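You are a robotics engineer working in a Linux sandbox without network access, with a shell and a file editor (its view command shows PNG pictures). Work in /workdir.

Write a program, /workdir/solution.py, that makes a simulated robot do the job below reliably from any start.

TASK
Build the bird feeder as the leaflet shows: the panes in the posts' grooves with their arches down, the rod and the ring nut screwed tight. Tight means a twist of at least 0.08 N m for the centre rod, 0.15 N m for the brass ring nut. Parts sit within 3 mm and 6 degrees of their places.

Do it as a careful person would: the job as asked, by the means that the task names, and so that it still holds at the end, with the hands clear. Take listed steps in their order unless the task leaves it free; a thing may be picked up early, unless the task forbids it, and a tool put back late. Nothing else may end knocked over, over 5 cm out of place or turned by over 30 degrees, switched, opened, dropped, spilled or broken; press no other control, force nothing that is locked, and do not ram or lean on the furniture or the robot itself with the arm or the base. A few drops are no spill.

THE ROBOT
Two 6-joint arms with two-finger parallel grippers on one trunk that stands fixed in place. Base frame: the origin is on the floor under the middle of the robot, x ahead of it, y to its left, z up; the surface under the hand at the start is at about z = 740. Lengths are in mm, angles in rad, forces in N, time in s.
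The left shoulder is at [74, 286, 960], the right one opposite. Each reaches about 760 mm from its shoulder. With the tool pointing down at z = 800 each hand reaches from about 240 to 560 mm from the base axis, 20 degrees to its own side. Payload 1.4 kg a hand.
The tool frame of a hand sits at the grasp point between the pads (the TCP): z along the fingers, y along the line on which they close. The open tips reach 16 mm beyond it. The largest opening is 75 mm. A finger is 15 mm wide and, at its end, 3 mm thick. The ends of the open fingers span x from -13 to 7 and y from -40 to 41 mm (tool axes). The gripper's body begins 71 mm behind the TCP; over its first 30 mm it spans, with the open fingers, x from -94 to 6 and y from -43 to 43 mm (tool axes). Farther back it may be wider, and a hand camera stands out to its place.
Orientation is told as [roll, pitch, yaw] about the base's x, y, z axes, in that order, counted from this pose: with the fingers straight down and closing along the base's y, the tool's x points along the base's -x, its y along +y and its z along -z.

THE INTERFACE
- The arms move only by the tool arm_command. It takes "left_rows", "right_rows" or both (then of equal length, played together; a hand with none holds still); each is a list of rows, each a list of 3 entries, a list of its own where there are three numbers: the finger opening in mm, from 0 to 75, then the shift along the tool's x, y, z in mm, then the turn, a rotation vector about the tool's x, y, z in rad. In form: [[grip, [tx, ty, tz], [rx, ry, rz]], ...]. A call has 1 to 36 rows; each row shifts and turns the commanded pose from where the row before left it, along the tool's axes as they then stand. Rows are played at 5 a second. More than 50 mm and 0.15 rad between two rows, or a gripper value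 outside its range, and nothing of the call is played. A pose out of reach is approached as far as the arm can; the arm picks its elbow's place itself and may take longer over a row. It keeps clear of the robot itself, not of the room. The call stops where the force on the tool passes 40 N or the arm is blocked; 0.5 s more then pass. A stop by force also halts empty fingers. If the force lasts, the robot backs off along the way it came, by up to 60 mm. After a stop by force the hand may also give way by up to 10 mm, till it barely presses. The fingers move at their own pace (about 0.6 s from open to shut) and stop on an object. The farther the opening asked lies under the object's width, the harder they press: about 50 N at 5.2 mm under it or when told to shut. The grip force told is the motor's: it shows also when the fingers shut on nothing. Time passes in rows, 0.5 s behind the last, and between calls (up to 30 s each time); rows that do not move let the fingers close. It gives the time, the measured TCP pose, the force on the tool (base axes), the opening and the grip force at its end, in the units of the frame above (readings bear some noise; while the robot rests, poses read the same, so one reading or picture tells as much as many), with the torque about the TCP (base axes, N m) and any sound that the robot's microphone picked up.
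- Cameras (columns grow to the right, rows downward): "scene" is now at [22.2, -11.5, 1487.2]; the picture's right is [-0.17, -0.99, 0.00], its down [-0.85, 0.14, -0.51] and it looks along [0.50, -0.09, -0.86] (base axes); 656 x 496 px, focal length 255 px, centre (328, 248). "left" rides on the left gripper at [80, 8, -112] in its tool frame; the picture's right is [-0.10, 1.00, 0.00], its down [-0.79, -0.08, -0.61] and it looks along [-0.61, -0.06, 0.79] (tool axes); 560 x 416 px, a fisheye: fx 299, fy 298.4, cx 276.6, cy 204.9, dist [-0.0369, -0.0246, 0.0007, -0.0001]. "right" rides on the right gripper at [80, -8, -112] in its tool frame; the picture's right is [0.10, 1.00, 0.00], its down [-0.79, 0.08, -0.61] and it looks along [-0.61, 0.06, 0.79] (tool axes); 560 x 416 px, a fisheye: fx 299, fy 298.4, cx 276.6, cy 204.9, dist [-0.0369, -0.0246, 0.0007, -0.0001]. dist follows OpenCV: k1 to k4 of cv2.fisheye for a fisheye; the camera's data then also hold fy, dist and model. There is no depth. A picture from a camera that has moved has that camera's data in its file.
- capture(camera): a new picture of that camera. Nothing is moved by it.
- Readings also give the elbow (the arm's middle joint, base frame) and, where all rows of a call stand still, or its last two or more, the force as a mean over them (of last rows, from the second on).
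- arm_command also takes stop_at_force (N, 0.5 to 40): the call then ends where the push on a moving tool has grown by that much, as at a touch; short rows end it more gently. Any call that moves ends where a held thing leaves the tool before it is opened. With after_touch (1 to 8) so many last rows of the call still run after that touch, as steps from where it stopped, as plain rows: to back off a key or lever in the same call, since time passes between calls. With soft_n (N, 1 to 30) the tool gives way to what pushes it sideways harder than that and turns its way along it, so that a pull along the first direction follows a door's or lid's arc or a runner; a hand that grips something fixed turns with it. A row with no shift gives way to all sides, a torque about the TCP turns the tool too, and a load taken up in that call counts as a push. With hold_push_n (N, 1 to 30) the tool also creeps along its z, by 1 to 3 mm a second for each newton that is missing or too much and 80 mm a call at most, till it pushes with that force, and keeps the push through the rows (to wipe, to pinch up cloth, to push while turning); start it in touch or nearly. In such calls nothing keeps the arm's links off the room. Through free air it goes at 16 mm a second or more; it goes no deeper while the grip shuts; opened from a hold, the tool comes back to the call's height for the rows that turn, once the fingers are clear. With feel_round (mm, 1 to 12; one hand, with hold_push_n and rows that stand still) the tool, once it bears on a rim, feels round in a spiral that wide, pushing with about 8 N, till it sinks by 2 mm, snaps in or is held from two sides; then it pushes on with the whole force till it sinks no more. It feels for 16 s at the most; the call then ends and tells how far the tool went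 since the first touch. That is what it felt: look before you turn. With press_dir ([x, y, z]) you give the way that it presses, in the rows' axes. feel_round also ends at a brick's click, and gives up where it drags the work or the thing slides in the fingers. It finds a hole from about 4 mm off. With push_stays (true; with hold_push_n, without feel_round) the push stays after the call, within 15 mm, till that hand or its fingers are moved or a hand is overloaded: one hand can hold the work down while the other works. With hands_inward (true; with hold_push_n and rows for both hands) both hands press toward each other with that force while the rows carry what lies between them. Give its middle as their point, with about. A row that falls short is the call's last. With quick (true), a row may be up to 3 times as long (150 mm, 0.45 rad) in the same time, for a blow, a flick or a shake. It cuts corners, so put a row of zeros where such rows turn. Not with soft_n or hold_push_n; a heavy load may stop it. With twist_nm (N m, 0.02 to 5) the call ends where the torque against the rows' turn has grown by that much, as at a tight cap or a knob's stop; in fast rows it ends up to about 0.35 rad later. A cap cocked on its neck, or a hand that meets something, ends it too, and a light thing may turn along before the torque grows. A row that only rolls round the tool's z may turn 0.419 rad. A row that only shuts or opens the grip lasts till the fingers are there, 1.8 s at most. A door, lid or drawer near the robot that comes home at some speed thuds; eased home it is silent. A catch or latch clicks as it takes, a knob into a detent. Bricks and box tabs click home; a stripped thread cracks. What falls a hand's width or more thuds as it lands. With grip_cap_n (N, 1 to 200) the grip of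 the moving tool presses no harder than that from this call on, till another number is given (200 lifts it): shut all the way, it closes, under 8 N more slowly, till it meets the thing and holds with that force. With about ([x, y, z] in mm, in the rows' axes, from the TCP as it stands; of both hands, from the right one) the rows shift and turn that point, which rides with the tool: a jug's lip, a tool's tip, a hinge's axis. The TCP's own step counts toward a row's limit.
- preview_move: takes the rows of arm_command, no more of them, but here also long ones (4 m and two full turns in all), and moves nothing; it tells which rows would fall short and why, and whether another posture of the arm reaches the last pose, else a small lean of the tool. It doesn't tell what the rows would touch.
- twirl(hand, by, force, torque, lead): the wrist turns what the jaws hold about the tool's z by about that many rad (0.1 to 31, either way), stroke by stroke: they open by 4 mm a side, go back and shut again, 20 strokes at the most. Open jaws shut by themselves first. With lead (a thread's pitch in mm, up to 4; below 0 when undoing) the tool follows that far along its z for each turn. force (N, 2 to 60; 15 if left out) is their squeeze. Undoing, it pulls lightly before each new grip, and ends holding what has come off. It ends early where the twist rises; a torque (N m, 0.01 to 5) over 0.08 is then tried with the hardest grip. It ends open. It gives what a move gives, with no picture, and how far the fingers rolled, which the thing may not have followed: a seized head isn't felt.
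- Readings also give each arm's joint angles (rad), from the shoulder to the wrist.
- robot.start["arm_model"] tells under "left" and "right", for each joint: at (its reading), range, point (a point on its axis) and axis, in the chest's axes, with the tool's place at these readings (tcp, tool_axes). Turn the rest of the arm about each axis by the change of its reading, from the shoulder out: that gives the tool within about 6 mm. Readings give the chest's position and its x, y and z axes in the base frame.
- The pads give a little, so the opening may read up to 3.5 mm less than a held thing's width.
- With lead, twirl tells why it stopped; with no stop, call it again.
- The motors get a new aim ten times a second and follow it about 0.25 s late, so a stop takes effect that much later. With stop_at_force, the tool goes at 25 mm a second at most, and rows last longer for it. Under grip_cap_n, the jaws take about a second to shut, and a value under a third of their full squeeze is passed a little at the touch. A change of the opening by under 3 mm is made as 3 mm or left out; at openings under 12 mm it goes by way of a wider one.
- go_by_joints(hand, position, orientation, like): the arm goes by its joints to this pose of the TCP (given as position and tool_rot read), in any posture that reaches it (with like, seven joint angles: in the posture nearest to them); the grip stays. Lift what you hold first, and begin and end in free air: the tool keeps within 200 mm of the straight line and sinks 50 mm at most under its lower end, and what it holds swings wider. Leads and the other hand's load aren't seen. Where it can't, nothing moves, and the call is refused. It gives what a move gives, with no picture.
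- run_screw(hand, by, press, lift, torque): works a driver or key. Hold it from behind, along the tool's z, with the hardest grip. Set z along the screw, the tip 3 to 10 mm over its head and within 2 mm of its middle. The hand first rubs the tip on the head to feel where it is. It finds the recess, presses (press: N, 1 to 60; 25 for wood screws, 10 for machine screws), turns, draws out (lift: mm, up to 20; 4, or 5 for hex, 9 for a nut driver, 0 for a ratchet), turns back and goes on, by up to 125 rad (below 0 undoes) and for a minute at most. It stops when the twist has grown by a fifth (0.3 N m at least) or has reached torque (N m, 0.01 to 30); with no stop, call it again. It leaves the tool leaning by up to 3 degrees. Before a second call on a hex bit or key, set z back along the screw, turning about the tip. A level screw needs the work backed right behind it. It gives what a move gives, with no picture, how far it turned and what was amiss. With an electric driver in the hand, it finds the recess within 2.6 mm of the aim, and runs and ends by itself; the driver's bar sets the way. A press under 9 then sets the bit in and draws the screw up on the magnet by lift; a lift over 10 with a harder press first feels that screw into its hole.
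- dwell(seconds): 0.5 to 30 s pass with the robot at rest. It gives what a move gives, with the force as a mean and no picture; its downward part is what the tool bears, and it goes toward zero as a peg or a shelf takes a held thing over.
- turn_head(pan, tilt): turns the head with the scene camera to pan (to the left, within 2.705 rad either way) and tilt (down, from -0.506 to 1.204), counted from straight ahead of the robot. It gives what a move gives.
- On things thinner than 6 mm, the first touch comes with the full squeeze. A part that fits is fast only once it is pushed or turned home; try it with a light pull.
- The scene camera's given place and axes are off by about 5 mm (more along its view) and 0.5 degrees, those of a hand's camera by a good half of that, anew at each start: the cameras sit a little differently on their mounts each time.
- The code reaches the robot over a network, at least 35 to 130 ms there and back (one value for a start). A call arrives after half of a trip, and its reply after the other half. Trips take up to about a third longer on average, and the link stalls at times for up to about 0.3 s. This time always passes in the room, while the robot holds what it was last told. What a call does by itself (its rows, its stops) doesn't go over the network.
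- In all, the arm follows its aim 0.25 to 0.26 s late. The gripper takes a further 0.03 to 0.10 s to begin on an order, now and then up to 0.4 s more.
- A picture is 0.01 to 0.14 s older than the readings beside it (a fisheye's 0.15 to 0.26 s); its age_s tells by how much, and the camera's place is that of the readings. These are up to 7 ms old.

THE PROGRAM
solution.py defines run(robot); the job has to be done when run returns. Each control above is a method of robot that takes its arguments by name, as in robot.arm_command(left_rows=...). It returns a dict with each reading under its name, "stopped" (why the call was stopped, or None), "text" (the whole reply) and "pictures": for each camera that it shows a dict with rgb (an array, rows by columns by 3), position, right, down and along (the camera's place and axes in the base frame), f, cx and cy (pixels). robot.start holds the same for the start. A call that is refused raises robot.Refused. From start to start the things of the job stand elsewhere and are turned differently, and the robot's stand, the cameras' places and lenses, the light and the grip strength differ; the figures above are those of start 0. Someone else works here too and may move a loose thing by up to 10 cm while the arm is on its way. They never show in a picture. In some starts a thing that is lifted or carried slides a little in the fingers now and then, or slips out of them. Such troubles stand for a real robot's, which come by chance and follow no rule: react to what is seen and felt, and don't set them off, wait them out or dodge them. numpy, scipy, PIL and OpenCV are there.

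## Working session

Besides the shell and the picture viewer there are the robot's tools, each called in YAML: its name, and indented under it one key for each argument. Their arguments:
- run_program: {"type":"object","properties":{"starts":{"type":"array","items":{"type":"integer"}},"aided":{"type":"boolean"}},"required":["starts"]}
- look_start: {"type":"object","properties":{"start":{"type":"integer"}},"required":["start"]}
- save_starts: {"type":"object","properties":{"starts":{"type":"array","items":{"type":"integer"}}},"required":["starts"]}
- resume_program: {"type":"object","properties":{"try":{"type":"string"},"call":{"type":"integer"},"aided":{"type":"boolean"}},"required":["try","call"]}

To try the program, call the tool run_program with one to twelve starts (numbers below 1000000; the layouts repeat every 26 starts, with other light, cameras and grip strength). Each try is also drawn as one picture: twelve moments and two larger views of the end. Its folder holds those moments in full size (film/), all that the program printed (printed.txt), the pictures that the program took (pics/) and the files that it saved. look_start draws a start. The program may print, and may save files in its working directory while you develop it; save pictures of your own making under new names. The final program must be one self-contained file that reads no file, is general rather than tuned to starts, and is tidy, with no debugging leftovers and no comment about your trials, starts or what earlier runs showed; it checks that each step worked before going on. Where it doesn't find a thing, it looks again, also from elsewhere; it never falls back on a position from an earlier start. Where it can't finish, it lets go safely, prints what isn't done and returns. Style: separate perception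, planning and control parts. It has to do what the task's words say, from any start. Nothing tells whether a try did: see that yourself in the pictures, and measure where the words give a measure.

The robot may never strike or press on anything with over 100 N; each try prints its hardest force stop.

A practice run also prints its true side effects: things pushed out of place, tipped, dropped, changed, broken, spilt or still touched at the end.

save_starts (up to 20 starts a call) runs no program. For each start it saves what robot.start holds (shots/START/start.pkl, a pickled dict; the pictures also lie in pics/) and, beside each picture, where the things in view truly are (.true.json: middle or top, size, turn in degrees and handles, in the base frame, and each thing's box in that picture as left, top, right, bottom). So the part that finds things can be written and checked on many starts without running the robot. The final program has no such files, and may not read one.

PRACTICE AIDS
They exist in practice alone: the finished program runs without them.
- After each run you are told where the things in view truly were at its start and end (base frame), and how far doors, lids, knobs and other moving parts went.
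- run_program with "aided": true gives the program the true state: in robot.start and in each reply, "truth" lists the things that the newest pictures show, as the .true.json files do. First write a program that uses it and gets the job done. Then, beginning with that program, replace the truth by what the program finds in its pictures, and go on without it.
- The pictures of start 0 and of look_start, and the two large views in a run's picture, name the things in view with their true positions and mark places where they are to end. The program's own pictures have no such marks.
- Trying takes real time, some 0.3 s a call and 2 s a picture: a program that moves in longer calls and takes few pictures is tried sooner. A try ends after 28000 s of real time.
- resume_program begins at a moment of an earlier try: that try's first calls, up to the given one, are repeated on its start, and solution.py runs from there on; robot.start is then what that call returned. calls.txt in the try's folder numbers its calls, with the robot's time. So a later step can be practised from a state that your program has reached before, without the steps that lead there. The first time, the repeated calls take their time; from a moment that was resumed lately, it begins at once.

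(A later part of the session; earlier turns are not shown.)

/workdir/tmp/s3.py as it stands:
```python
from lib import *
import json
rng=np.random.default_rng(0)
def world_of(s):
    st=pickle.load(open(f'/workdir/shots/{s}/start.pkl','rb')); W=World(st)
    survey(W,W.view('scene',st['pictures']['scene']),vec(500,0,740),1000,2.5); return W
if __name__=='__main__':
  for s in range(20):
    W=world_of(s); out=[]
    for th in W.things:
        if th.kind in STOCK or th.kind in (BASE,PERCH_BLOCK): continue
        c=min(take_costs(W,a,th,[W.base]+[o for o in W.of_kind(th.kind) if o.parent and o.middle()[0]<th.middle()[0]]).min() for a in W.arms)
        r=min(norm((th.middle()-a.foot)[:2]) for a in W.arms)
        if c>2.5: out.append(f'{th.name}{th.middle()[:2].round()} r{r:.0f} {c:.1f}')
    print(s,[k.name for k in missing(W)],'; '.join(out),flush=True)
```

```bash
cd /workdir/tmp; export OMP_NUM_THREADS=1; (SEED=3 JIT="11,-6,-0.06" ./kall.sh $(seq 0 25) > k5.txt 2>&1 &); cat ../src/a_geom.py | head -60; cat ../src/m_drive.py; cat ../build.py
```

```text
"""Builds the bird feeder with two arms, guided by the hand cameras.

The file has five parts: geometry, the shapes of the things, perception, planning, and control with the job's steps.
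Lengths are in mm, angles in rad; a pose is a 4 x 4 matrix.
"""
import collections
import contextlib
import copy
import functools
import itertools
import math
import re

import cv2
import numpy as np
from scipy.sparse.csgraph import dijkstra
from scipy.spatial import ConvexHull
from scipy.spatial.distance import cdist
from scipy.spatial.transform import Rotation

cv2.setNumThreads(1)

# ======================================================================================================================
# Geometry
# ======================================================================================================================

X, Y, Z = np.eye(3)
PI = math.pi
TABLE = 740.0
TOOL_DOWN = np.diag([-1.0, 1.0, -1.0])


def vec(*values):
    return np.array(values, float)


def norm(v):
    return float(np.linalg.norm(v))


def unit(v):
    v = np.asarray(v, float)
    return v / (np.linalg.norm(v, axis=-1, keepdims=True) + 1e-12)


def cross(a, b):
    a, b = np.asarray(a), np.asarray(b)
    return np.stack([a[..., 1] * b[..., 2] - a[..., 2] * b[..., 1], a[..., 2] * b[..., 0] - a[..., 0] * b[..., 2],
                     a[..., 0] * b[..., 1] - a[..., 1] * b[..., 0]], -1)


def wrap(angle, period=2 * PI):
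    return (angle + period / 2) % period - period / 2


def rot(v):
    """The rotation matrix of a rotation vector."""
    return cv2.Rodrigues(np.asarray(v, float))[0]




# ======================================================================================================================
# Control: playing paths as rows
# ======================================================================================================================

class Driver:
    """Moves the arms along paths of postures and keeps track of what they were last told."""

    DRAG = vec(3, 5, 2.4, 2.2, 1.5, 1) / 1000

    def __init__(self, robot, world):
        self.robot, self.world = robot, world
        self.aims = {arm: arm.q.copy() for arm in world.arms}
        self.grips = {arm: 75.0 for arm in world.arms}
        self.reply = robot.start

    def _rows(self, arm, postures):
        rows, before = [], self.aims[arm]
        for q in postures:
            for count in itertools.count(1):
                stops = np.linspace(before, q, count + 1)
                tools = arm.forward(stops, nominal=True)
                ways = np.array([offset(a, b) for a, b in zip(tools, tools[1:])])
                if (np.linalg.norm(ways.reshape(-1, 2, 3), axis=2) < (49.5, 0.149)).all():
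                    break
            rows += [(stop, [self.grips[arm], way[:3].tolist(), way[3:].tolist()]) for stop, way in zip(stops[1:], ways)]
            before = q
        return rows

    def play(self, arm, postures, **options):
        """Plays postures, one to a row; raises Trouble if the arm was stopped or could not follow."""
        rows = self._rows(arm, postures)
        for begin in range(0, len(rows), 36):
            stops, part = zip(*rows[begin:begin + 36])
            try:
                load, self.reply = arm.held, self.robot.arm_command(**{arm.name + "_rows": list(part)}, **options)
            except self.robot.Refused as refusal:
                raise Trouble("a move was refused: %s" % refusal) from refusal
            self.world.read(self.reply)
            self.aims[arm] = stops[-1]
            short = re.search("out of reach|would meet[^.\n]*", self.reply["text"])
            cause = self.reply["stopped"] or (short and short.group()) or (load is not arm.held and "it lost its load")
            if cause:
                self.aims[arm] = arm.q.copy()
                raise Trouble("the %s arm stopped: %s" % (arm.name, cause))

    def _finish(self, arm, postures):
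        """Plays a path through free air and comes to rest; what the arm then lags beyond its friction is an offset."""
        lead = self._led(arm, postures, 1.0)[-1] - postures[-1]
        self.play(arm, np.vstack([postures, postures[-1], postures[-1]]))
        self.aims[arm] = arm.q + np.clip(self.aims[arm] - arm.q, lead - 0.6 * self.DRAG, lead + 0.6 * self.DRAG)

    def go(self, arm, goal, without=()):
        """Goes to a posture by a clear route; an arm that is stopped goes a little way back."""
        room = room_for(self.world, arm, without)
        gap = arm.gap if arm.held else max(arm.gap, self.grips[arm])
        legs = plan_route(room, arm, self.aims[arm], goal, gap, load_of(arm))
        rows = np.vstack([paced(arm, postures, np.clip(10 + 2.2 * clear, 12, 46)) for postures, clear in legs])
        try:
            self._finish(arm, rows)
        except Trouble:
            self.play(arm, rows[:travel(rows, arm.q).argmin()][::-1][:4])
            raise

    def _led(self, arm, postures, gain=6.0):
        """Postures to ask for so that the joints, which lag by their friction, go through the given ones."""
        steps = np.diff(np.vstack([arm.q, postures]), axis=0)
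        lead, led = np.clip(self.aims[arm] - arm.q, -self.DRAG, self.DRAG), []
        for q, change in zip(postures, steps):
            lead = np.clip(lead + gain * change, -self.DRAG, self.DRAG)
            led.append(q + lead)
        return np.array(led)

    def follow(self, arm, postures, top, push=None, **options):
        """Goes along a dense path of postures, pushing with some force on what is in the way."""
        rows = self._led(arm, paced(arm, postures, top))
        if push is not None:
            rows += [arm.jacobian(q).T @ np.r_[push / 1000, 0, 0, 0] / arm.STIFFNESS for q in rows]
        self.play(arm, np.vstack([rows, rows[-1]]), **options)

    def glide(self, arm, goal, top=20.0, push=None):
        """Takes the tool straight to a pose."""
        self.follow(arm, straight(arm, arm.tool.world(), goal), top, push)

    def glide_freely(self, arm, goal, top=20.0):
        """Glides through free air; by as much as the arm misses the pose, this move and later ones are put right."""
        for _ in range(2):
            postures = straight(arm, arm.tool.world(), goal)
            self.follow(arm, postures, top)
            self.aims[arm] = self.aims[arm] + 0.7 * (arm.q - postures[-1])
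            if norm((arm.tool.world() - goal)[:3, 3]) < 4:
                return

    def sink(self, arm, tools, wind_up=0.0):
        """Goes through tool poses, one to a row, with each joint led the way it turns as the tool sinks.

        wind_up, one for each row, first sets the joints back, so that all come to the end from that side.
        """
        postures, margins = arm.inverse(tools)
        if margins.min() < -0.01:
            raise Trouble("out of the %s arm's reach" % arm.name)
        sense = np.where(np.linalg.solve(arm.jacobian(postures[-1]), np.r_[-Z, 0, 0, 0]) < -1e-4, -1, 1)
        rows = postures + sense * (self.DRAG - np.reshape(wind_up, (-1, 1)) * (self.DRAG + 0.008))
        self.play(arm, np.vstack([rows, rows[-1]]))

    def grip(self, arm, opening, force=200.0):
        self.grips[arm] = float(np.clip(opening, 0, 75))
        self.play(arm, [self.aims[arm]], grip_cap_n=force)

    def twist(self, arm):
        """The torque that works against a hand that turns clockwise, as seen from above."""
        return self.reply[arm.name + "_moment"][2]

    def turn_head(self, pan, tilt):
        self.world.read(self.robot.turn_head(pan=pan, tilt=tilt))

    def look(self, name):
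        return self.world.view(name, self.robot.capture(camera=name)["pictures"][name])
import glob,sys
src=''.join(open(f).read() for f in sorted(glob.glob('/workdir/src/[a-z]_*.py')))
for f in sys.argv[1:]: src+='\n\n'+open(f).read()
compile(src,'solution.py','exec')
open('/workdir/solution.py','w').write(src)
```

```bash
cd /workdir; cat src/g_find.py src/h_lost.py
```

```text
# ======================================================================================================================
# Perception: finding things by colour and silhouette
# ======================================================================================================================

# For each colour: the range of hue (degrees), of saturation, and of brightness against the table's.
COLOURS = {"red": (-47, -10, 0.27, 9, -9, 9), "copper": (-52, -20, 0.35, 9, -9, 9), "wood": (-71, -47, 0.22, 9, -9, 9),
           "yellow": (-100, -70, 0.5, 9, -9, 9), "brass": (-105, -66, 0.25, 9, -9, 9),
           "green": (-178, -120, 0.17, 9, -9, 0.1), "glass": (-195, -110, 0.12, 9, 0.08, 9),
           "blue": (-240, -205, 0.36, 9, -9, 0), "table": (-245, -195, 0.13, 0.33, -0.8, 0.3),
           "steel": (-270, 90, 0, 0.11, -0.6, 9), "paper": (-270, 90, 0, 0.14, 0.15, 9)}

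VERGE = 125.0  # So much of the table that adjoins on the right is bare; a part that is dropped may come to lie there.


class Patches:
    """What a view shows towards a grid of points, past the robot: which of them are in sight, and their colours."""

    def __init__(self, world, view, points):
        self.points, self.eye, pixels = points, view.eye(), view.project(points)
        self.seen = view.inside(pixels, 2)
        self.hide([(node, 15.0 * (node.name == "arm")) for node in world.blinds() if node not in world.things])
        r, g, b = np.moveaxis(np.log(view.sample(pixels) + 8), -1, 0)
        tones, usual = np.stack([r - g, b - g, g], -1), vec(-0.17, 0.13, 5.0)
        table = self.seen & (np.abs(tones - usual) < (0.13, 0.11, 0.4)).all(-1)
        if table.sum() > 0.1 * self.seen.sum() + 50:
            tones += usual - np.median(tones[table], 0)
        self.hue = (np.degrees(np.arctan2(tones[..., 1], tones[..., 0])) + 270) % 360 - 270
        self.saturation, self.light = np.hypot(tones[..., 0], tones[..., 1]), tones[..., 2] - usual[2]

    def hide(self, blinds):
        """Takes out of sight what lies behind some nodes, each given with a margin."""
        coarse = self.points[::3, ::3]
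        hidden = np.zeros(coarse.shape[:2], np.uint8)
        for node, margin in blinds:
            back = inv(node.world())
            eye, points = carry(back, self.eye), carry(back, coarse.reshape(-1, 3))
            if in_front(node.shape, eye, points):
                hidden |= node.shape.hides(eye, points, max(margin, 0.5 + 0.012 * norm(eye))).reshape(hidden.shape)
        hidden = cv2.dilate(np.kron(hidden, np.ones((3, 3), np.uint8)), np.ones((3, 3), np.uint8))
        self.seen &= hidden[:self.seen.shape[0], :self.seen.shape[1]] == 0

    def mask(self, colour, ranges=COLOURS):
        mask = self.seen.copy()
        for values, (low, high) in zip((self.hue, self.saturation, self.light), np.reshape(ranges[colour], (3, 2))):
            mask &= (values >= low) & (values <= high)
        return mask.astype(np.uint8)


class Ground(Patches):
    """A view laid out on the table's plane, in square cells."""

    def __init__(self, world, view, low, high, cell):
        self.low, self.cell = np.asarray(low, float), cell
        x, y = np.meshgrid(np.arange(low[0], high[0], cell), np.arange(low[1], high[1], cell))
        super().__init__(world, view, np.stack([x, y, np.full_like(x, TABLE)], -1))

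    def _outlines(self, shape, t):
        """The convex outlines, in cells, that a shape's solids cover."""
        outlines = []
        for _, corners, _ in shape.solids:
            sight = carry(t, corners) - self.eye
            cast = self.eye[:2] + sight[:, :2] * (TABLE - self.eye[2]) / np.minimum(sight[:, 2:], -20)
            outlines.append(cv2.convexHull(((cast - self.low) / self.cell).astype(np.float32))[:, 0])
        return outlines

    @staticmethod
    def _paint(outlines, origin, size):
        image = np.zeros(size[::-1], np.uint8)
        for outline in outlines:
            cv2.fillConvexPoly(image, np.rint(8 * (outline - origin)).astype(np.int32), 1, cv2.LINE_8, 3)
        return image

    def cover(self, node, margin=3.0):
        """Takes the cells out of sight that a known thing covers; on wood, what has a vivid colour still shows."""
        covered = self._paint(self._outlines(node.shape, node.world()), 0, self.seen.shape[::-1])
        covered = cv2.dilate(covered, disc(margin / self.cell)) > 0
        if node.shape.colour == "wood":
            covered &= (self.mask("green") | self.mask("blue")) == 0
        self.seen &= ~covered

    def match(self, mask, shape, t, reach):
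        """The best overlap of a shape's silhouette with a mask, within reach of pose t: (score, pose)."""
        outlines = self._outlines(shape, t)
        ring = max(2, round(5 / self.cell))
        origin = np.floor(np.vstack(outlines).min(0)).astype(int) - ring
        size = np.ceil(np.vstack(outlines).max(0)).astype(int) + ring + 1 - origin
        if size.max() > 400:
            return 0.0, t
        inner = self._paint(outlines, origin, tuple(size))
        border = cv2.dilate(inner, disc(ring)) - inner
        reach = np.ceil(np.divide(reach, self.cell)).astype(int) * np.ones(2, int)
        move = np.c_[np.eye(2), reach - origin]
        colour, seen = (cv2.warpAffine(image, move, tuple(size + 2 * reach), flags=cv2.INTER_NEAREST)
                        for image in (mask, self.seen.view(np.uint8)))
        hit, spill, shown = (cv2.matchTemplate(image, kernel, cv2.TM_CCORR)
                             for image, kernel in ((colour, inner), (colour, border), (seen, inner)))
        score = hit / (0.6 * shown + 0.4 * inner.sum() + spill)
        row, column = np.unravel_index(score.argmax(), score.shape)
        return float(score.max()), shift(*(vec(column, row) - reach) * self.cell, 0) @ t

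    def locate(self, shape, rests):
        """The poses at which a shape best explains the patches of its colour: [(score, pose)], the best first.

        Each rest is a pose of the shape over the table's origin, and the turn after which it looks the same.
        """
        mask = self.mask(shape.colour)
        count, labels, boxes, _ = cv2.connectedComponentsWithStats(cv2.dilate(mask, disc(6 / self.cell)))
        least = 0.15 * ConvexHull(carry(rests[0][0], shape.solids[0][1])[:, :2]).volume / self.cell ** 2
        found = []
        for label in np.flatnonzero(np.bincount(labels[mask > 0], minlength=count) > max(least, 6)):
            middle = np.r_[self.low + (boxes[label, :2] + boxes[label, 2:4] / 2) * self.cell, TABLE]
            reach = boxes[label, 2:4] * self.cell / 2
            for rest, period in rests:
                height = carry(rest, shape.middle)[2]
                spot = middle + (self.eye - middle) * height / (self.eye[2] - TABLE) - carry(rest, shape.middle)
                pivot = spot + carry(rest, shape.middle)
                yaws = np.arange(0, period, 0.2) if period else [0]
                score, t = max((self.match(mask, shape, spun(pose(spot) @ rest, pivot, yaw), reach) for yaw in yaws),
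                               key=first)
                for yaws in ((-0.07, 0, 0.07), (-0.025, 0, 0.025)):
                    score, t = max((self.match(mask, shape, spun(t, carry(t, shape.middle), yaw), 12)
                                    for yaw in (yaws if period else [0])), key=first)
                found.append((score * (1 if rest is rests[0][0] else 0.85), t))
        return sorted(found, key=first, reverse=True)

    def table_sides(self):
        """Between which values of y the table lies."""
        band = (self.points[0, :, 0] > 200) & (self.points[0, :, 0] < 650)
        share = self.mask("table")[:, band].sum(1) / (self.seen[:, band].sum(1) + 10)
        on = np.flatnonzero(cv2.blur(share[:, None], (1, 5))[:, 0] > 0.3)
        return self.points[on[[0, -1]], 0, 1] if len(on) else self.points[[0, -1], 0, 1]

    def leaflet(self, sides):
        """The ends of the lower edge of the sheet that stands on the table, if there is one."""
        x, y = self.points[..., 0], self.points[..., 1]
        paper = self.mask("paper") & (x > 450) & (x < 900) & (y > sides[0] + 20) & (y < sides[1] - 20)
        paper = cv2.morphologyEx(paper, cv2.MORPH_CLOSE, disc(10 / self.cell))
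        paper = cv2.morphologyEx(paper, cv2.MORPH_OPEN, disc(10 / self.cell))
        _, labels, boxes, _ = cv2.connectedComponentsWithStats(paper)
        if len(boxes) < 2 or boxes[1:, 4].max() * self.cell ** 2 < 8000:
            return None
        sheet = self.points[labels == 1 + boxes[1:, 4].argmax()]
        foot = sheet[sheet[:, 0] < sheet[:, 0].min() + 60]
        return foot[:, 0].min(), foot[:, 1].min(), foot[:, 1].max()


def disc(radius):
    return cv2.getStructuringElement(cv2.MORPH_ELLIPSE, (2 * round(radius) + 1,) * 2)


def first(pair):
    return pair[0]


def mark_bounds(world, ground):
    """Notes the table's sides, and as zones to keep out of: the neighbouring tables and the leaflet."""
    world.sides = ground.table_sides()
    boxes = [((300, world.sides[0] - VERGE, TABLE), (1200, -1500, 950)),
             ((300, world.sides[1] + 30, TABLE), (1200, 1500, 950))]
    leaflet = ground.leaflet(world.sides)
    if leaflet:
        boxes.append(((leaflet[0] - 5, leaflet[1] - 10, TABLE), (leaflet[0] + 200, leaflet[2] + 10, 1060)))
    world.zones = [Node(pose(), None, zone_shape(*box), "zone") for box in boxes]


def unexplained(world, view, middle, reach, cell, sought=None):
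    """The part of the table round a point that a view shows, without what is known to be there."""
    low, high = np.maximum(middle[:2] - reach, (150, -900)), np.minimum(middle[:2] + reach, (900, 1000))
    ground = Ground(world, view, low, high, cell)
    if world.sides is None:
        mark_bounds(world, ground)
    x, y = ground.points[..., 0], ground.points[..., 1]
    ground.seen &= (y > world.sides[0] - VERGE + 15) & (y < world.sides[1] - 8)
    for zone in world.zones[2:]:
        ground.seen &= (x < zone.shape.low[0] + 5) | (y < zone.shape.low[1])
    for thing in world.things:
        if sought is None or not thing.hangs_on(sought):
            ground.cover(thing, 6)
    return ground


def candidates(world, ground, kind):
    """Where a thing of some kind may be, by its silhouette: [(score, pose, holder or None)], the best first."""
    if kind in (POST_RACK, PANE_RACK):
        part, _, places = STOCK[kind]
        found = [(score, t, None) for score, t in ground.locate(joined_shape(part.shape, places), [(pose(), PI)])]
    else:
        found = [(score, t, None) for score, t in ground.locate(kind.shape, kind.rests)]
    if kind is PERCH:
        for block, slot in itertools.product(world.of_kind(PERCH_BLOCK), PERCH_SLOTS):
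            found.append((ground.match(ground.mask("green"), kind.shape, block.world() @ slot, 8)[0] + 0.1, slot, block))

    def refutals(t, holder):
        middle = carry(Node(t, holder).world(), kind.shape.middle)
        return sum(other is kind and norm(middle - where) < 25 for other, where in world.refuted)

    found = [(score - 0.25 * refutals(t, holder), t, holder) for score, t, holder in found]
    return sorted((each for each in found if each[0] > 0.3), key=first, reverse=True)


def niches(world, thing, reach):
    """The free places near a thing, in holders or on the base, that are made for its kind: [(pose, holder)]."""
    places = [(seat, world.base) for seat in SEATS.get(thing.kind, ()) if world.of_kind(BASE)]
    places += [(t, holder) for holder in world.of_kind(*STOCK) if STOCK[holder.kind][0] is thing.kind
               for t in STOCK[holder.kind][2]]
    taken = [other.world()[:3, 3] for other in world.of_kind(thing.kind) if other is not thing]
    return [(t, holder) for t, holder in places for at in [(holder.world() @ t)[:3, 3]]
            if norm((at - thing.middle())[:2]) < reach and all(norm(at - other) > 15 for other in taken)]


def put(world, thing, t, holder, spread):
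    """Takes a thing to be at a candidate's place."""
    if holder:
        world.stand(thing, holder, t, STOCK[holder.kind][1] if holder.kind in STOCK else thing.kind.entry)
    else:
        world.lay(thing, t, spread, 0.01 + 4 / max(thing.shape.radius, 20))


WANTED = {POST_RACK: 1, PANE_RACK: 1, BASE: 1, PERCH_BLOCK: 1, FRAME: 1, ROD_BLOCK: 1, ROOF: 1, CONE: 1, PERCH: 4,
          CUP: 2, WASHER: 1, NUT: 1, ROD: 1, POST: 4, PANE: 4}


def missing(world):
    """The kinds of which too few are known; what comes in a holder counts only once that is known."""
    awaited = [STOCK[holder][0] for holder in STOCK if not world.of_kind(holder)]
    return [kind for kind, count in WANTED.items() if len(world.of_kind(kind)) < count and kind not in awaited]


def survey(world, view, middle, reach, cell):
    """Adds the missing things that a view shows round a point."""
    ground = unexplained(world, view, middle, reach, cell)
    for kind in missing(world):
        while kind in missing(world):
            found = candidates(world, ground, kind)
            if not found:
                break
            _, t, holder = found[0]
            if kind in STOCK:
                t = flat(*t[:3, 3], wrap(yaw_of(t), 2 * PI / kind.folds))
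            added = [Thing(kind, t)]
            put(world, added[0], t, holder, 4 * cell)
            added[0].astray = kind in SEATS and any(kind is other for other, _ in world.refuted)
            if kind in STOCK:
                part, depth, places = STOCK[kind]
                for place in places:
                    added.append(Thing(part, place))
                    world.stand(added[-1], added[0], place, depth)
            world.things += added
            if kind.shape.radius > 70:
                world.measure(view, added[0])
            for thing in added:
                ground.cover(thing, 8)


def rediscover(world, view, thing):
    """Looks for a thing round where it was thought to be; tells whether it was found, and takes in where."""
    was, trials = thing.middle(), []
    ground = unexplained(world, view, was, 130 + thing.shape.radius, 1.5 + thing.shape.radius / 150, thing)
    others = [node for node in world.blinds() if not node.hangs_on(thing)]
    for score, t, holder in candidates(world, ground, thing.kind)[:4] + [(0.6, *niche) for niche in niches(world, thing, 90)]:
        t = min(t @ thing.kind.spins, key=lambda each: norm(offset(thing.t, each)[3:]))
        double = Node(t, holder, thing.shape)
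        belief = Belief(double, np.diag(vec(4, 4, 4, 0.05, 0.05, 0.05) ** 2))
        share = fit(view, double, belief, others + [double], (7, 5, 3, 2)).share()
        if share > 0.45:
            trials.append((score + share - norm(carry(double.world(), thing.shape.middle) - was) / 500, t, double))
    if not trials:
        return False
    _, t, double = max(trials, key=first)
    if thing.parent is double.parent and world.try_fit(view, thing, start=double.t).surprise < 12:
        if world.measure(view, thing, 0.45, start=double.t):
            return True
    put(world, thing, t, double.parent, 20.0)
    return world.measure(view, thing, 0.45, start=double.t)


# ======================================================================================================================
# Perception: finding a thing in any pose, from several views
# ======================================================================================================================

class Shot(Patches):
    """A view kept as it was taken, with the spots of a thing's colour that nothing known accounts for.

    Shiny things take on other colours; their spots are those that look like neither the tables nor wood.
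    """

    CELL, FAR, UNSEEN = 2, 10.0, 0.3
    ON_WOOD = {**COLOURS, "red": (-43, -5, 0.33, 9, -9, 9), "copper": (-53, -10, 0.55, 9, -9, 9),
               "brass": (-105, -66, 0.5, 9, -9, 9)}
    BACKGROUND = {"table": (-236, -195, 0.13, 0.39, -9, 9), "wood": (-82, -25, 0.17, 9, -9, 9),
                  "shade": (-270, 90, 0, 0.39, -9, -1.2)}
    UNLIKE = {"red": ("wood", "glass", "green"), "copper": ("wood", "glass", "green"), "brass": ("wood", "glass", "green"),
              "yellow": ("wood", "glass", "green"), "wood": ("glass", "green")}

    def __init__(self, world, view, thing):
        pixels = np.stack(np.meshgrid(*(np.arange(0, n, self.CELL) for n in view.size)), -1)
        super().__init__(world, view, view.on_level(pixels, TABLE))
        colour, x, y = thing.shape.colour, self.points[..., 0], self.points[..., 1]
        others = [(other, min(world.unsure(other, view.node), 6)) for other in world.things if other is not thing]
        alike = [pair for pair in others if pair[0].shape.colour not in self.UNLIKE.get(colour, ["wood"])]
        self.hide([(zone, 0) for zone in world.zones] + alike)
        self.seen &= (y > world.sides[0] - VERGE) & (y < world.sides[1] - 8) & (x > 0) & (x < 850)
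        if colour in ("steel", "blue"):
            grey = np.clip(100 * self.light + 128, 0, 255).astype(np.uint8)
            verge = (y < world.sides[0] + 15) & (cv2.absdiff(grey, cv2.medianBlur(grey, 35)) < 15)
            mask = self.seen & ~np.any([verge] + [self.mask(name, self.BACKGROUND) for name in self.BACKGROUND], 0)
            mask = cv2.morphologyEx(mask.view(np.uint8), cv2.MORPH_OPEN, disc(1))
        else:
            mask = self.mask(colour, self.ON_WOOD)
        self.hide([pair for pair in others if pair not in alike and pair[0].shape.colour != "wood"])
        self.spots = pixels[mask > 0].astype(float)
        self.misses = self.CELL * np.minimum(cv2.distanceTransform(1 - mask, cv2.DIST_L2, 3), self.FAR / self.CELL)
        self.misses[~self.seen] *= self.UNSEEN
        self.view = copy.copy(view)
        self.view.node = Node(view.node.world())
        self.blinds = [Node(node.world(), None, node.shape) for node in world.blinds() if node is not thing]

    def miss(self, pixels):
        """How far some places in the picture are from the spots; what is out of sight counts for less."""
        column, row = np.moveaxis(np.clip(pixels + 1, 0, self.view.size - 1).astype(int) // self.CELL, -1, 0)
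        return self.misses[row, column]


class Silhouettes:
    """Finds the poses of a kind of thing whose silhouettes best cover the spots of several shots, and nothing else."""

    def __init__(self, shots, kind, rng):
        self.shots, self.kind, self.rng, self.samples, clouds = shots, kind, rng, [], []
        self.beads, self.spacing = spread_out(kind.shape.beads[:, :3], 80)
        for shot in shots:
            spots = rng.permutation(shot.spots)[:400]
            points = shot.view.on_level(spots[:, None], TABLE + np.arange(2, TIP + 50, 4)[:, None])
            costs = sum(other.miss(other.view.project(points)) for other in shots) + rng.uniform(0, 1, points.shape[:2])
            weights = np.exp(-costs.min(1) / 4) * len(shot.spots) / max(len(spots), 1)
            clouds.append(np.c_[points[np.arange(len(spots)), costs.argmin(1)], weights])
            self.samples.append((spots[self.draw(weights, 50)] if len(spots) else np.zeros((1, 2)), weights.sum()))
        self.cloud = np.vstack(clouds)

    def draw(self, weights, count):
        return self.rng.choice(len(weights), count, p=weights / weights.sum())

    def costs(self, poses):
        points = self.beads @ poses[:, :3, :3].transpose(0, 2, 1) + poses[:, None, :3, 3]
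        costs, most = np.maximum(TABLE - points[..., 2].min(1) - 1, 0), max(amount for _, amount in self.samples)
        for shot, (spots, amount) in zip(self.shots, self.samples):
            pixels, spots = shot.view.project(points).astype(np.float32), spots.astype(np.float32)
            squares = ((pixels ** 2).sum(2, keepdims=True) - 2 * pixels @ spots.T).min(1) + (spots ** 2).sum(1)
            slack = 0.7 * self.spacing * shot.view.focal[0] / np.linalg.norm(points.mean(1) - shot.eye, axis=1)
            bare = np.clip(np.sqrt(np.abs(squares)) - slack[:, None], 0, Shot.FAR).mean(1)
            costs += shot.miss(pixels).mean(1) + bare * amount / (amount + 0.2 * most + 1e-9)
        return costs

    def guesses(self, count):
        """Poses round the clusters of the cloud: a half turned anyhow, the others upright or at rest."""
        shape, points, weights = self.kind.shape, self.cloud[:, :3], self.cloud[:, 3]
        middles = points[self.draw(weights, count)]
        for share in (1.0, 0.5):
            near = (cdist(middles, points) < 1.2 * shape.radius) * weights + 1e-12
            middles += (near @ points / near.sum(1, keepdims=True) - middles) * (self.rng.random((count, 1)) < share)
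        poses = self.rng.choice(spins(72), count) @ self.rng.choice(self.kind.stances, count)
        poses[::2, :3, :3] = Rotation.from_quat(self.rng.normal(size=(len(poses[::2]), 4))).as_matrix()
        poses[:, :3, 3] = middles - poses[:, :3, :3] @ self.beads.mean(0)
        return poses

    def best(self):
        """The best poses that differ, by trying ever smaller changes on ever fewer."""
        if not len(self.cloud):
            return []
        middle, poses = self.beads.mean(0), self.guesses(3000)
        levers = np.sqrt((cross((self.beads - middle)[:, None], np.eye(3)) ** 2).sum(2).mean(0))
        costs = self.costs(poses)
        for count, size in zip(np.geomspace(80, 8, 24).astype(int), np.geomspace(6, 0.6, 24)):
            poses = poses[self.distinct(poses, costs, count, 4 + size)]
            changes = self.rng.normal(0, size, (len(poses), 1000 // count, 6))
            changes *= self.rng.random(changes.shape) < 0.6
            changes[:, 0] = 0
            trials = moved_by(turned_by(poses[:, None], changes[..., 3:] / levers, middle), changes[..., :3])
            costs = self.costs(trials.reshape(-1, 4, 4)).reshape(trials.shape[:2])
            poses, costs = trials[np.arange(len(poses)), costs.argmin(1)], costs.min(1)
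        return [poses[i] for i in self.distinct(poses, costs, 4, 3) if costs[i] < costs.min() + 4]

    def distinct(self, poses, costs, count, apart):
        """The cheapest of some poses, without those that fill the same space as a cheaper one."""
        chosen, filled = [], []
        for i in np.argsort(costs):
            points = carry(poses[i], self.beads)
            if all(cdist(points[:12], other).min(1).max() > apart + 0.5 * self.spacing for other in filled):
                chosen.append(i)
                filled.append(points)
            if len(chosen) == count:
                break
        return chosen


def spread_out(points, count):
    """So many of some points that lie far apart, the farthest first, and how far apart the last ones are."""
    chosen, gaps = [], np.linalg.norm(points - points.mean(0), axis=1)
    while len(chosen) < count and gaps.max() > 0:
        chosen.append(points[gaps.argmax()])
        spacing, gaps = gaps.max(), np.minimum(gaps if len(chosen) > 1 else np.inf, cdist(points, chosen[-1:])[:, 0])
    return np.array(chosen), spacing


def fit_in_shots(shots, shape, t):
    """Fits a shape to the edges in several shots: how much they speak for it, the share of its edges seen, the pose."""
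    double = Node(t, None, shape)
    weight = np.diag(vec(3, 3, 3, *[min(5 / shape.radius, 0.2)] * 2, 0.15) ** -2.0)
    for reach in (9, 6, 4, 3, 2):
        traces = [Trace(shot.view, double, shot.blinds + [double]) for shot in shots]
        for trace in traces:
            trace.search(reach)
        adjust(traces, Belief(double, np.linalg.inv(weight)), max(reach, 1.3), 3)
    hits, count = sum(trace.hits().sum() for trace in traces), sum(len(trace.points) for trace in traces)
    return hits - count / 2 + 50 * sum(trace.fair_share() for trace in traces), hits / (count + 20), double.t


def likely_poses(world, shots, thing, rng):
    """The poses that suit several shots best and in which a thing rests on something: [(merit, share seen, pose)].

    The frame and the washer are the same either way up.
    """
    kind, room = thing.kind, still_room(world, [thing])
    places = [holder.world() @ t for t, holder in niches(world, thing, 300)]

    def trial(start):
        reverse = kind in (FRAME, WASHER) and start[2, 2] < 0
        merit, share, t = fit_in_shots(shots, kind.shape, start @ kind.twins[1] if reverse else start)
        housed = any(np.less(kind.apart(place, t), (12, 0.3)).all() for place in places)
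        gap = 0 if housed else room.gaps_over_table(kind.shape, t[None])[0]
        return merit - 5 * outlines.costs(t[None])[0] - 8 * max(abs(gap + 2) - 4, 0) + 3 * t[2, 2], share, t

    outlines = Silhouettes(shots, kind, rng)
    trials = [trial(start) for t in outlines.best() for start in (t, kind.settled(t))]
    trials += [trial(t) for t in [thing.world()] + places]
    best = max(trials, key=first)
    if best[1] > 0.25:
        trials += [trial(best[2] @ twin) for twin in kind.twins]
    return sorted(trials, key=first, reverse=True)


def take_to_lie(world, thing, t):
    """Takes a thing to be at a pose that was found for it: in a niche, at rest on the table, or lying anyhow."""
    kind, room, level = thing.kind, still_room(world, [thing]), thing.kind.settled(t)
    thing.t, thing.parent, thing.astray = t, None, False
    for place, holder in niches(world, thing, 10):
        if np.less(kind.apart(holder.world() @ place, t), (3, 0.1)).all():
            lean = rotation_onto(Z, (inv(holder.world()) @ t)[:3, 2] if holder.kind in (PANE_RACK, ROD_BLOCK) else Z)
            return put(world, thing, pose(place[:3, 3], lean @ place[:3, :3]), holder, 0)
    level = shift(0, 0, TABLE) @ kind.resting(level)
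    if np.less(kind.apart(level, t), (4, 0.1)).all():
        world.lay(thing, level, 1.5, 0.02)
    else:
        world.estimate.doubt(thing, (1.5, 1.5, 1.5, 0.02, 0.02, 0.03), True, pose(kind.shape.middle))
    rises = np.arange(0, 45, 4)
    thing.depth = rises[np.argmax(np.minimum(room.gaps(kind.shape, moved_by(thing.t, np.outer(rises, Z))), 3))]


def recover(world, shots, thing, rng):
    """Takes a thing to be where several shots show it, if they do; gives the lead of that pose over others, or None."""
    trials = likely_poses(world, shots, thing, rng)
    if trials[0][1] < 0.38 or trials[0][0] < -30:
        return None
    merit, _, t = trials[0]
    take_to_lie(world, thing, t)
    return merit - max([other for other, _, each in trials if np.greater(thing.kind.apart(t, each), (6, 0.3)).any()],
                       default=0)
```

```bash
cd /workdir/tmp; while pgrep -f kin.py >/dev/null; do sleep 5; done; cut -c1-230 k5.txt
```

```text
0 OK   framLv percLv cupLv drag site[347.  24.  87.] rodR coneR cupL cupL(blind) postR postR postR postR paneR paneR paneR paneR framL percR> percL> percL percR> roofL washL nutL> | sim 1142 cpu 41
1 OK   percRv drag site[347.  99.  -3.] rodR coneR cupL cupL postR postR postR> postR paneL paneR paneR paneR framL percL percR percL>(blind) percL> roofL washL nutL | sim 1062 cpu 36
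2 OK   framLv percRv percLv cupLv drag site[347.  -6.  87.] rodR coneR cupL cupL postR postR postR postR paneR paneR paneR paneR framL percR> percL percR percR>(blind) roofL washL nutL> | sim 1150 cpu 38
3 OK   framLv cupLv drag site[347.  -6.  -3.] rodR coneR cupL cupL postR postR postR postR paneR paneR paneR paneR framL percR>(blind) draw percL> percR> percR roofL washL nutL> | sim 1143 cpu 39
4 OK   framLv percRv drag site[347.  -6.  87.] rodR coneR cupL cupR postR postR postR postR paneR paneR paneR paneR framL percR>(blind) percR percR> percR> roofL washL nutL> | sim 1115 cpu 42
5 OK   framLv percRv cupRv drag site[347.  24.  87.] rodR coneR cupR cupL postR postR postR postR paneR paneR paneR paneR framL percR>(blind) percR> percR> percR> roofL washL nutL | sim 1137 cpu 51
6 OK   framLv percRv drag site[347.  -6. 177.] rodR coneR cupL cupL postR postR postR postR paneR paneR paneR paneR framR percR> percR> percR>(blind) percR roofL washL nutL | sim 1083 cpu 44
7 OK   framLv percRv drag site[347.  19.  87.] rodR coneR cupR cupL postR postR postR postR paneR paneR percRv paneR paneR framR percL>(blind) percR percR> percR> roofL washL nutL> | sim 1145 cpu 42
8 OK   framLv drag site[347.  -6.  -3.] rodR coneR cupL cupL postR postR postR postR>> paneR paneR paneR paneR framL percR>(blind) percR percR percR>(blind) roofL washL nutL | sim 1086 cpu 39
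9 OK   drag site[347.  -6.  87.] rodR coneR cupR cupL postR postR postR postR>> paneR paneR paneR paneR> framL draw percR> percL percR percR>(blind) roofL washL nutL> | sim 1180 cpu 47
10 OK   framLv cupLv washLv drag site[347.  -6.  87.] rodR coneR cupL cupL postR postR postR postR>> paneR paneR paneR paneR framL percR rakev percR> percR>(blind) percR percR> roofL washL nutL | sim 1187 cpu 52
11 OK   percLv drag site[347. 129.  87.] rodR coneL cupL cupL postR postR> postR postR paneR paneR paneR paneR> framL percR> percL>(blind) percR percR> roofL washL nutL | sim 1136 cpu 42
12 OK   percRv drag site[347.  -6.  87.] rodR coneR cupL cupL postR postR postR postR>> paneR paneR paneR paneR>> framL percR rakev percR> percR>(blind) percR percL> roofL washL nutL> | sim 1246 cpu 54
13 OK   percRv drag site[347.  -1. 177.] rodR coneR cupL cupL postR postR postR postR paneR paneR paneR paneR framR percR percR> percL> percR> roofL washL nutL | sim 1076 cpu 42
14 OK   framLv cupLv drag site[347.  74.  87.] rodR coneR cupL cupL postR postR postR postR paneR paneR paneR paneR framL draw percR> percR>(blind) percR percR> roofL washL nutL> | sim 1146 cpu 42
15 OK   drag site[347.  49.  -3.] rodR coneR cupL cupL postR postR postR postR paneR paneR paneR paneR framL percR percR percR>(blind) percL> roofL washL nutL> | sim 1052 cpu 39
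16 OK   percLv drag site[347.  69.  87.] rodR(blind) coneR cupL cupL postR postR postR postR> paneR paneR paneR paneR framL percL>(blind) percR percL>(blind) percR> roofL washL nutL | sim 1082 cpu 48
17 OK   percRv drag site[347.  44. 177.] rodR coneR cupL cupL postR postR postR postR paneR paneR paneR paneR framL percR percL percR> percL>(blind) roofL washL nutL | sim 1058 cpu 42
18 OK   framLv drag site[347.  29.  87.] rodR coneR cupL cupL postR postR postR postR paneR paneR paneR paneR framR percL> percR> percR> percR> roofL washL nutL> | sim 1101 cpu 51
19 OK   framLv percRv cupLv drag site[347.  -6.  87.] rodR coneR cupR cupR postR postR postR postR paneR paneR paneR paneR framR percR percR>(blind) percR> percR> roofL washL nutL> | sim 1151 cpu 45
20 FAIL   drag site[347.  99. 177.] rodR coneR cupL cupL postR postR [no clear way for the right arm@install/bring/take/take/ready/park] postR [no clear way for the right arm@install/bring/take/take/ready/park] | sim 260 cpu 5
21 OK   drag site[347.  74.  87.] rodR coneR cupL cupL postR postR postR> postR paneR paneR paneR paneR framL percL>(blind) percR percR> percR> roofL washL nutL> | sim 1104 cpu 41
22 OK   percRv drag site[347.  -6.  -3.] rodR coneR cupL cupR postR postR postR postR paneR paneR paneR paneR framL percL percR percR>(blind) percR> roofL draw washR nutL> | sim 1076 cpu 41
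23 OK   percRv drag site[347.  -6.  87.] rodR coneR cupR cupL postR postR postR postR paneR paneR paneR paneR framL percR>(blind) percR> percR percR>(blind) roofL washL nutL | sim 1079 cpu 43
24 OK   percRv drag site[347.  -1.  -3.] rodR coneR cupL cupL postR postR postR postR paneR paneR paneR paneR framL percR> percL percR> percR roofL washL nutL> | sim 1075 cpu 35
25 OK   percRv cupLv drag site[347.  29.  87.] rodR coneR cupL(blind) cupL postR postR postR postR paneR paneR paneR paneR framL percR>(blind) percR> percR percR> roofL washL nutL> | sim 1113 cpu 49
```

```bash
cd /workdir; cat src/i_route.py
```

```text
# ======================================================================================================================
# Planning: clearance, routes and places to look from
# ======================================================================================================================

class Trouble(Exception):
    """Something did not go as planned; the step has to be thought out anew."""


class Room:
    """The obstacles as they stand at one moment, over the table."""

    FAR = 25.0

    def __init__(self, nodes):
        self.nodes = nodes
        self.backs = inv_all(np.array([node.world() for node in nodes]))
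        self.lows = np.array([node.shape.low for node in nodes])[:, None]
        self.highs = np.array([node.shape.high for node in nodes])[:, None]

    def gaps(self, shape, poses):
        """How far a shape keeps from the obstacles at each of some poses, up to FAR."""
        middles = poses[:, :3, :3] @ shape.middle + poses[:, :3, 3]
        local = middles @ self.backs[:, :3, :3].transpose(0, 2, 1) + self.backs[:, None, :3, 3]
        near = np.linalg.norm(local - np.clip(local, self.lows, self.highs), axis=-1) < shape.radius + self.FAR
        least, beads = np.full(len(poses), self.FAR), shape.beads
        for m in np.flatnonzero(near.any(1)):
            rows = np.flatnonzero(near[m] & (least > -3))
            t = self.backs[m] @ poses[rows]
            points = beads[:, :3] @ t[:, :3, :3].transpose(0, 2, 1) + t[:, None, :3, 3]
            reach = self.FAR + beads[:, 3].max()
            row, bead = np.nonzero(((points > self.lows[m] - reach) & (points < self.highs[m] + reach)).all(-1))
            if len(row):
                np.minimum.at(least, rows[row], self.nodes[m].shape.distance(points[row, bead]) - beads[bead, 3])
        return least

    def gaps_over_table(self, shape, poses):
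        heights = (poses[:, 2, :3] @ shape.corners.T).min(1) + poses[:, 2, 3] - TABLE
        return np.minimum(heights - 1, self.gaps(shape, poses))

    def clearance(self, arm, postures, gap, load=None):
        """How far an arm keeps from everything in each posture; load is a held shape and its pose in the tool."""
        frames = arm.frames(postures)
        tool = frames[6]
        hand = hand_parts(arm, tool, gap) + ([(load[0], tool @ load[1])] if load else [])
        limbs = [(arm.joints[i].shape, frames[i]) for i in (1, 2, 3)]
        least = np.min([self.gaps_over_table(shape, poses) for shape, poses in hand + limbs], 0)
        upper_arm, back = Room([Node(pose(), None, arm.joints[1].shape)]), inv_all(frames[1])
        return np.min([least] + [upper_arm.gaps(shape, back @ poses) for shape, poses in hand], 0)


def hand_parts(arm, tools, gap):
    """The shapes of a hand and their poses, for an array of tool poses and one opening or one for each."""
    parts = [(arm.tool.shape, tools), (arm.case.shape, tools)]
    for finger, side in zip(arm.fingers, (1, -1)):
        poses = tools.copy()
        poses[:, :3, 3] += side * np.reshape(gap, (-1, 1)) / 2 * tools[:, :3, 1]
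        parts.append((finger.shape, poses))
    return parts


def room_for(world, arm, without=()):
    """What an arm has to keep clear of."""
    nodes = world.solids() + world.zones
    return Room([n for n in nodes if not n.hangs_on(arm.links[0]) and not any(n is other for other in without)])


def load_of(arm):
    return arm.held and (arm.held.shape, arm.held.t)


def travel(a, b):
    """A measure, in mm, of the way between postures."""
    return np.linalg.norm((a - b) * (380, 380, 380, 300, 300, 280), axis=-1)


def folded(arm, heading):
    """A posture with the hand drawn in, high up and pointing down."""
    return vec(-arm.side * heading, 0.0, 1.55, 1.35, PI / 2, 0.0)


def via_postures(arm, ends, rng):
    """Postures that may lead round obstacles between two others."""
    postures = []
    for q in ends:
        t = arm.forward(q)
        inward = unit((arm.foot - t[:3, 3]) * (1, 1, 0))
        ways = [Z, Z + 0.8 * inward, -t[:3, 2], inward + 0.3 * Z]
        poses = moved_by(t, [way * length for way in ways for length in (35, 90, 170)])
        raised, room = arm.inverse(poses, 2)
        postures += list(raised[room > 0.02]) + [folded(arm, -arm.side * q[0])]
        postures += [q - vec(0, back, 0, 0, 0, 0) for back in (0.2, 0.45)]
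    blend = ends[0] + rng.uniform(-0.1, 1.1, (24, 1)) * (ends[1] - ends[0])
    postures += list(blend + rng.normal((0, -0.35, 0, 0, 0, 0), (0.2, 0.2, 0.3, 0.3, 0.25, 0.4), (24, 6)))
    postures = np.array(postures)
    return postures[arm.room(postures) > 0.02]


def way_out(room, arm, q, gap, load):
    """A short, straight path from a posture to where there is more room, and the clearance along it."""
    t, paths = arm.forward(q), []
    for way in (Z, -t[:3, 2], Z + 0.6 * unit((arm.foot - t[:3, 3]) * (1, 1, 0))):
        postures = np.vstack([q, arm.inverse(moved_by(t, np.outer(np.arange(8, 130, 8), unit(way))), 3)[0]])
        clear, smooth = room.clearance(arm, postures, gap, load), np.r_[True, travel(postures[1:], postures[:-1]) < 60]
        good = smooth & (clear > min(clear[0] - 1.5, 8)) & (arm.room(postures) >= min(arm.room(q), 0.02))
        worth = np.where(np.logical_and.accumulate(good), np.minimum(clear, 19) - 0.15 * np.arange(len(clear)), -np.inf)
        paths.append((worth.max(), postures[:worth.argmax() + 1], clear[:worth.argmax() + 1]))
    return max(paths, key=first)[1:]


def plan_route(room, arm, start, goal, gap, load):
    """A clear route from one posture to another: legs, each a dense path of postures and the clearance along it."""

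    def leg(a, b, margin, ends):
        postures = np.linspace(a, b, int(travel(a, b) / 14) + 2)
        clear = room.clearance(arm, postures, gap, load)
        needed = np.minimum(margin, np.min([at - 1.5 + 0.008 * margin * travel(postures, q) for q, at in ends], 0))
        return (postures, clear) if (clear >= needed).all() else None

    direct = leg(start, goal, 18, zip((start, goal), room.clearance(arm, np.array([start, goal]), gap, load)))
    if direct:
        return [direct]
    out, back = (way_out(room, arm, q, gap, load) for q in (start, goal))
    ends = [(postures[-1], clear[-1]) for postures, clear in (out, back)]
    for seed, margin in enumerate((18, 10, 4, 2)):
        vias = via_postures(arm, [q for q, _ in ends], np.random.default_rng(seed))
        nodes = np.vstack([q for q, _ in ends] + [vias[room.clearance(arm, vias, gap, load) > margin / 2]])
        costs, legs = travel(nodes[:, None], nodes) + 100, {}
        while len(legs) < 60 + 30 * seed:
            total, before = dijkstra(costs, indices=1, return_predecessors=True)
            if total[0] > 1e5:
                break
            chain = [0]
            while chain[-1] != 1:
                chain.append(before[chain[-1]])
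            for a, b in zip(chain, chain[1:]):
                if (a, b) not in legs:
                    legs[a, b] = leg(nodes[a], nodes[b], margin, ends)
                if legs[a, b] is None:
                    costs[a, b] = costs[b, a] = 1e6
                    break
            else:
                route = [out] + [legs[pair] for pair in zip(chain, chain[1:])] + [(back[0][::-1], back[1][::-1])]
                return [each for each in route if len(each[0]) > 1]
    raise Trouble("no clear way for the %s arm" % arm.name)


def paced(arm, postures, top):
    """The postures, a row apart, that run along a dense path from rest to rest, at up to top mm a row."""
    tools = arm.forward(postures, nominal=True)
    turns = np.linalg.norm(np.diff(tools[:, :3, :3], axis=0), axis=(1, 2)) / math.sqrt(2)
    way = np.r_[0, np.cumsum(np.maximum(np.linalg.norm(np.diff(tools[:, :3, 3], axis=0), axis=1), 330 * turns) + 1e-6)]
    s = np.linspace(0, way[-1], 200)
    top = np.interp(s, way, np.broadcast_to(top, way.shape))
    speed = np.sqrt((top[None] ** 2 + 30 * np.abs(s[:, None] - s)).min(1))
    speed = np.minimum(speed, np.sqrt(30 * np.minimum(s, way[-1] - s) + 25))
    time = np.r_[0, np.cumsum(np.diff(s) * 2 / (speed[1:] + speed[:-1]))]
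    at = np.interp(np.linspace(0, time[-1], int(time[-1]) + 2)[1:], time, s)
    return np.stack([np.interp(at, way, column) for column in postures.T], 1)


def straight(arm, a, b):
    """The dense path of postures that takes the tool straight from pose a to pose b."""
    way = offset(a, b)
    count = int(max(norm(way[:3]) / 8, norm(way[3:]) / 0.04)) + 2
    postures, room = arm.inverse([a @ step(way * share) for share in np.linspace(0, 1, count)])
    if room[1:].min() < -0.01:
        raise Trouble("out of the %s arm's reach" % arm.name)
    return postures


def first_clear(order, check, batch=24, most=400):
    """The first of some candidates, given by their indices, that passes a check made in batches; or None."""
    for begin in range(0, min(len(order), most), batch):
        chosen = order[begin:begin + batch]
        passed = check(chosen)
        if passed.any():
            return chosen[passed.argmax()]
    return None


def plan_look(world, arm, point, distance, rng, wish=None, ignoring=(), also=()):
    """A posture from which the hand's camera sees a point, ignoring some things that may hide it.

    wish gives the cost of postures and lines of sight; also lists further nodes to keep clear of.
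    """
    count = 1000
    heading = math.atan2(*(point - arm.foot)[1::-1])
    yaws, leans, rolls = rng.uniform((-1.7, -0.35, -0.7), (1.7, 1.0, 0.7), (count, 3)).T
    turns = Rotation.from_euler("ZYX", np.c_[heading + yaws, -leans, rolls]).as_matrix() @ TOOL_DOWN
    sight = turns @ arm.camera.t[:3, :3] @ unit(vec(0, -0.3, 1))
    distances = distance * (1 + rng.uniform(0, 1, (count, 1)) ** 2)
    eyes = point - sight * distances
    tools = np.tile(pose(), (count, 1, 1))
    tools[:, :3, :3], tools[:, :3, 3] = turns, eyes - turns @ arm.camera.t[:3, 3]
    postures, room = arm.inverse(tools, 2)
    cost = distances[:, 0] / distance + (wish(postures, sight) if wish else travel(postures, arm.q) / 800 + sight[:, 2])
    space = room_for(world, arm)
    blinds = [node for node in space.nodes if node.name != "zone" and not any(node is other for other in ignoring)]
    space = Room(space.nodes + list(also))

    def check(chosen):
        clear = space.clearance(arm, postures[chosen], 75, load_of(arm)) > 20
        for node in blinds:
            back = inv(node.world())
            near = carry(back, point + (eyes[chosen] - point) * 0.1)
            if in_front(node.shape, carry(back, point), carry(back, eyes[chosen])):
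                clear &= [not node.shape.hides(a, b[None])[0] for a, b in zip(near, carry(back, eyes[chosen]))]
        return clear

    order = np.flatnonzero(room > 0.08)
    best = first_clear(order[np.argsort(cost[order])], check)
    if best is None:
        raise Trouble("no place to look from for the %s arm" % arm.name)
    return postures[best]
```

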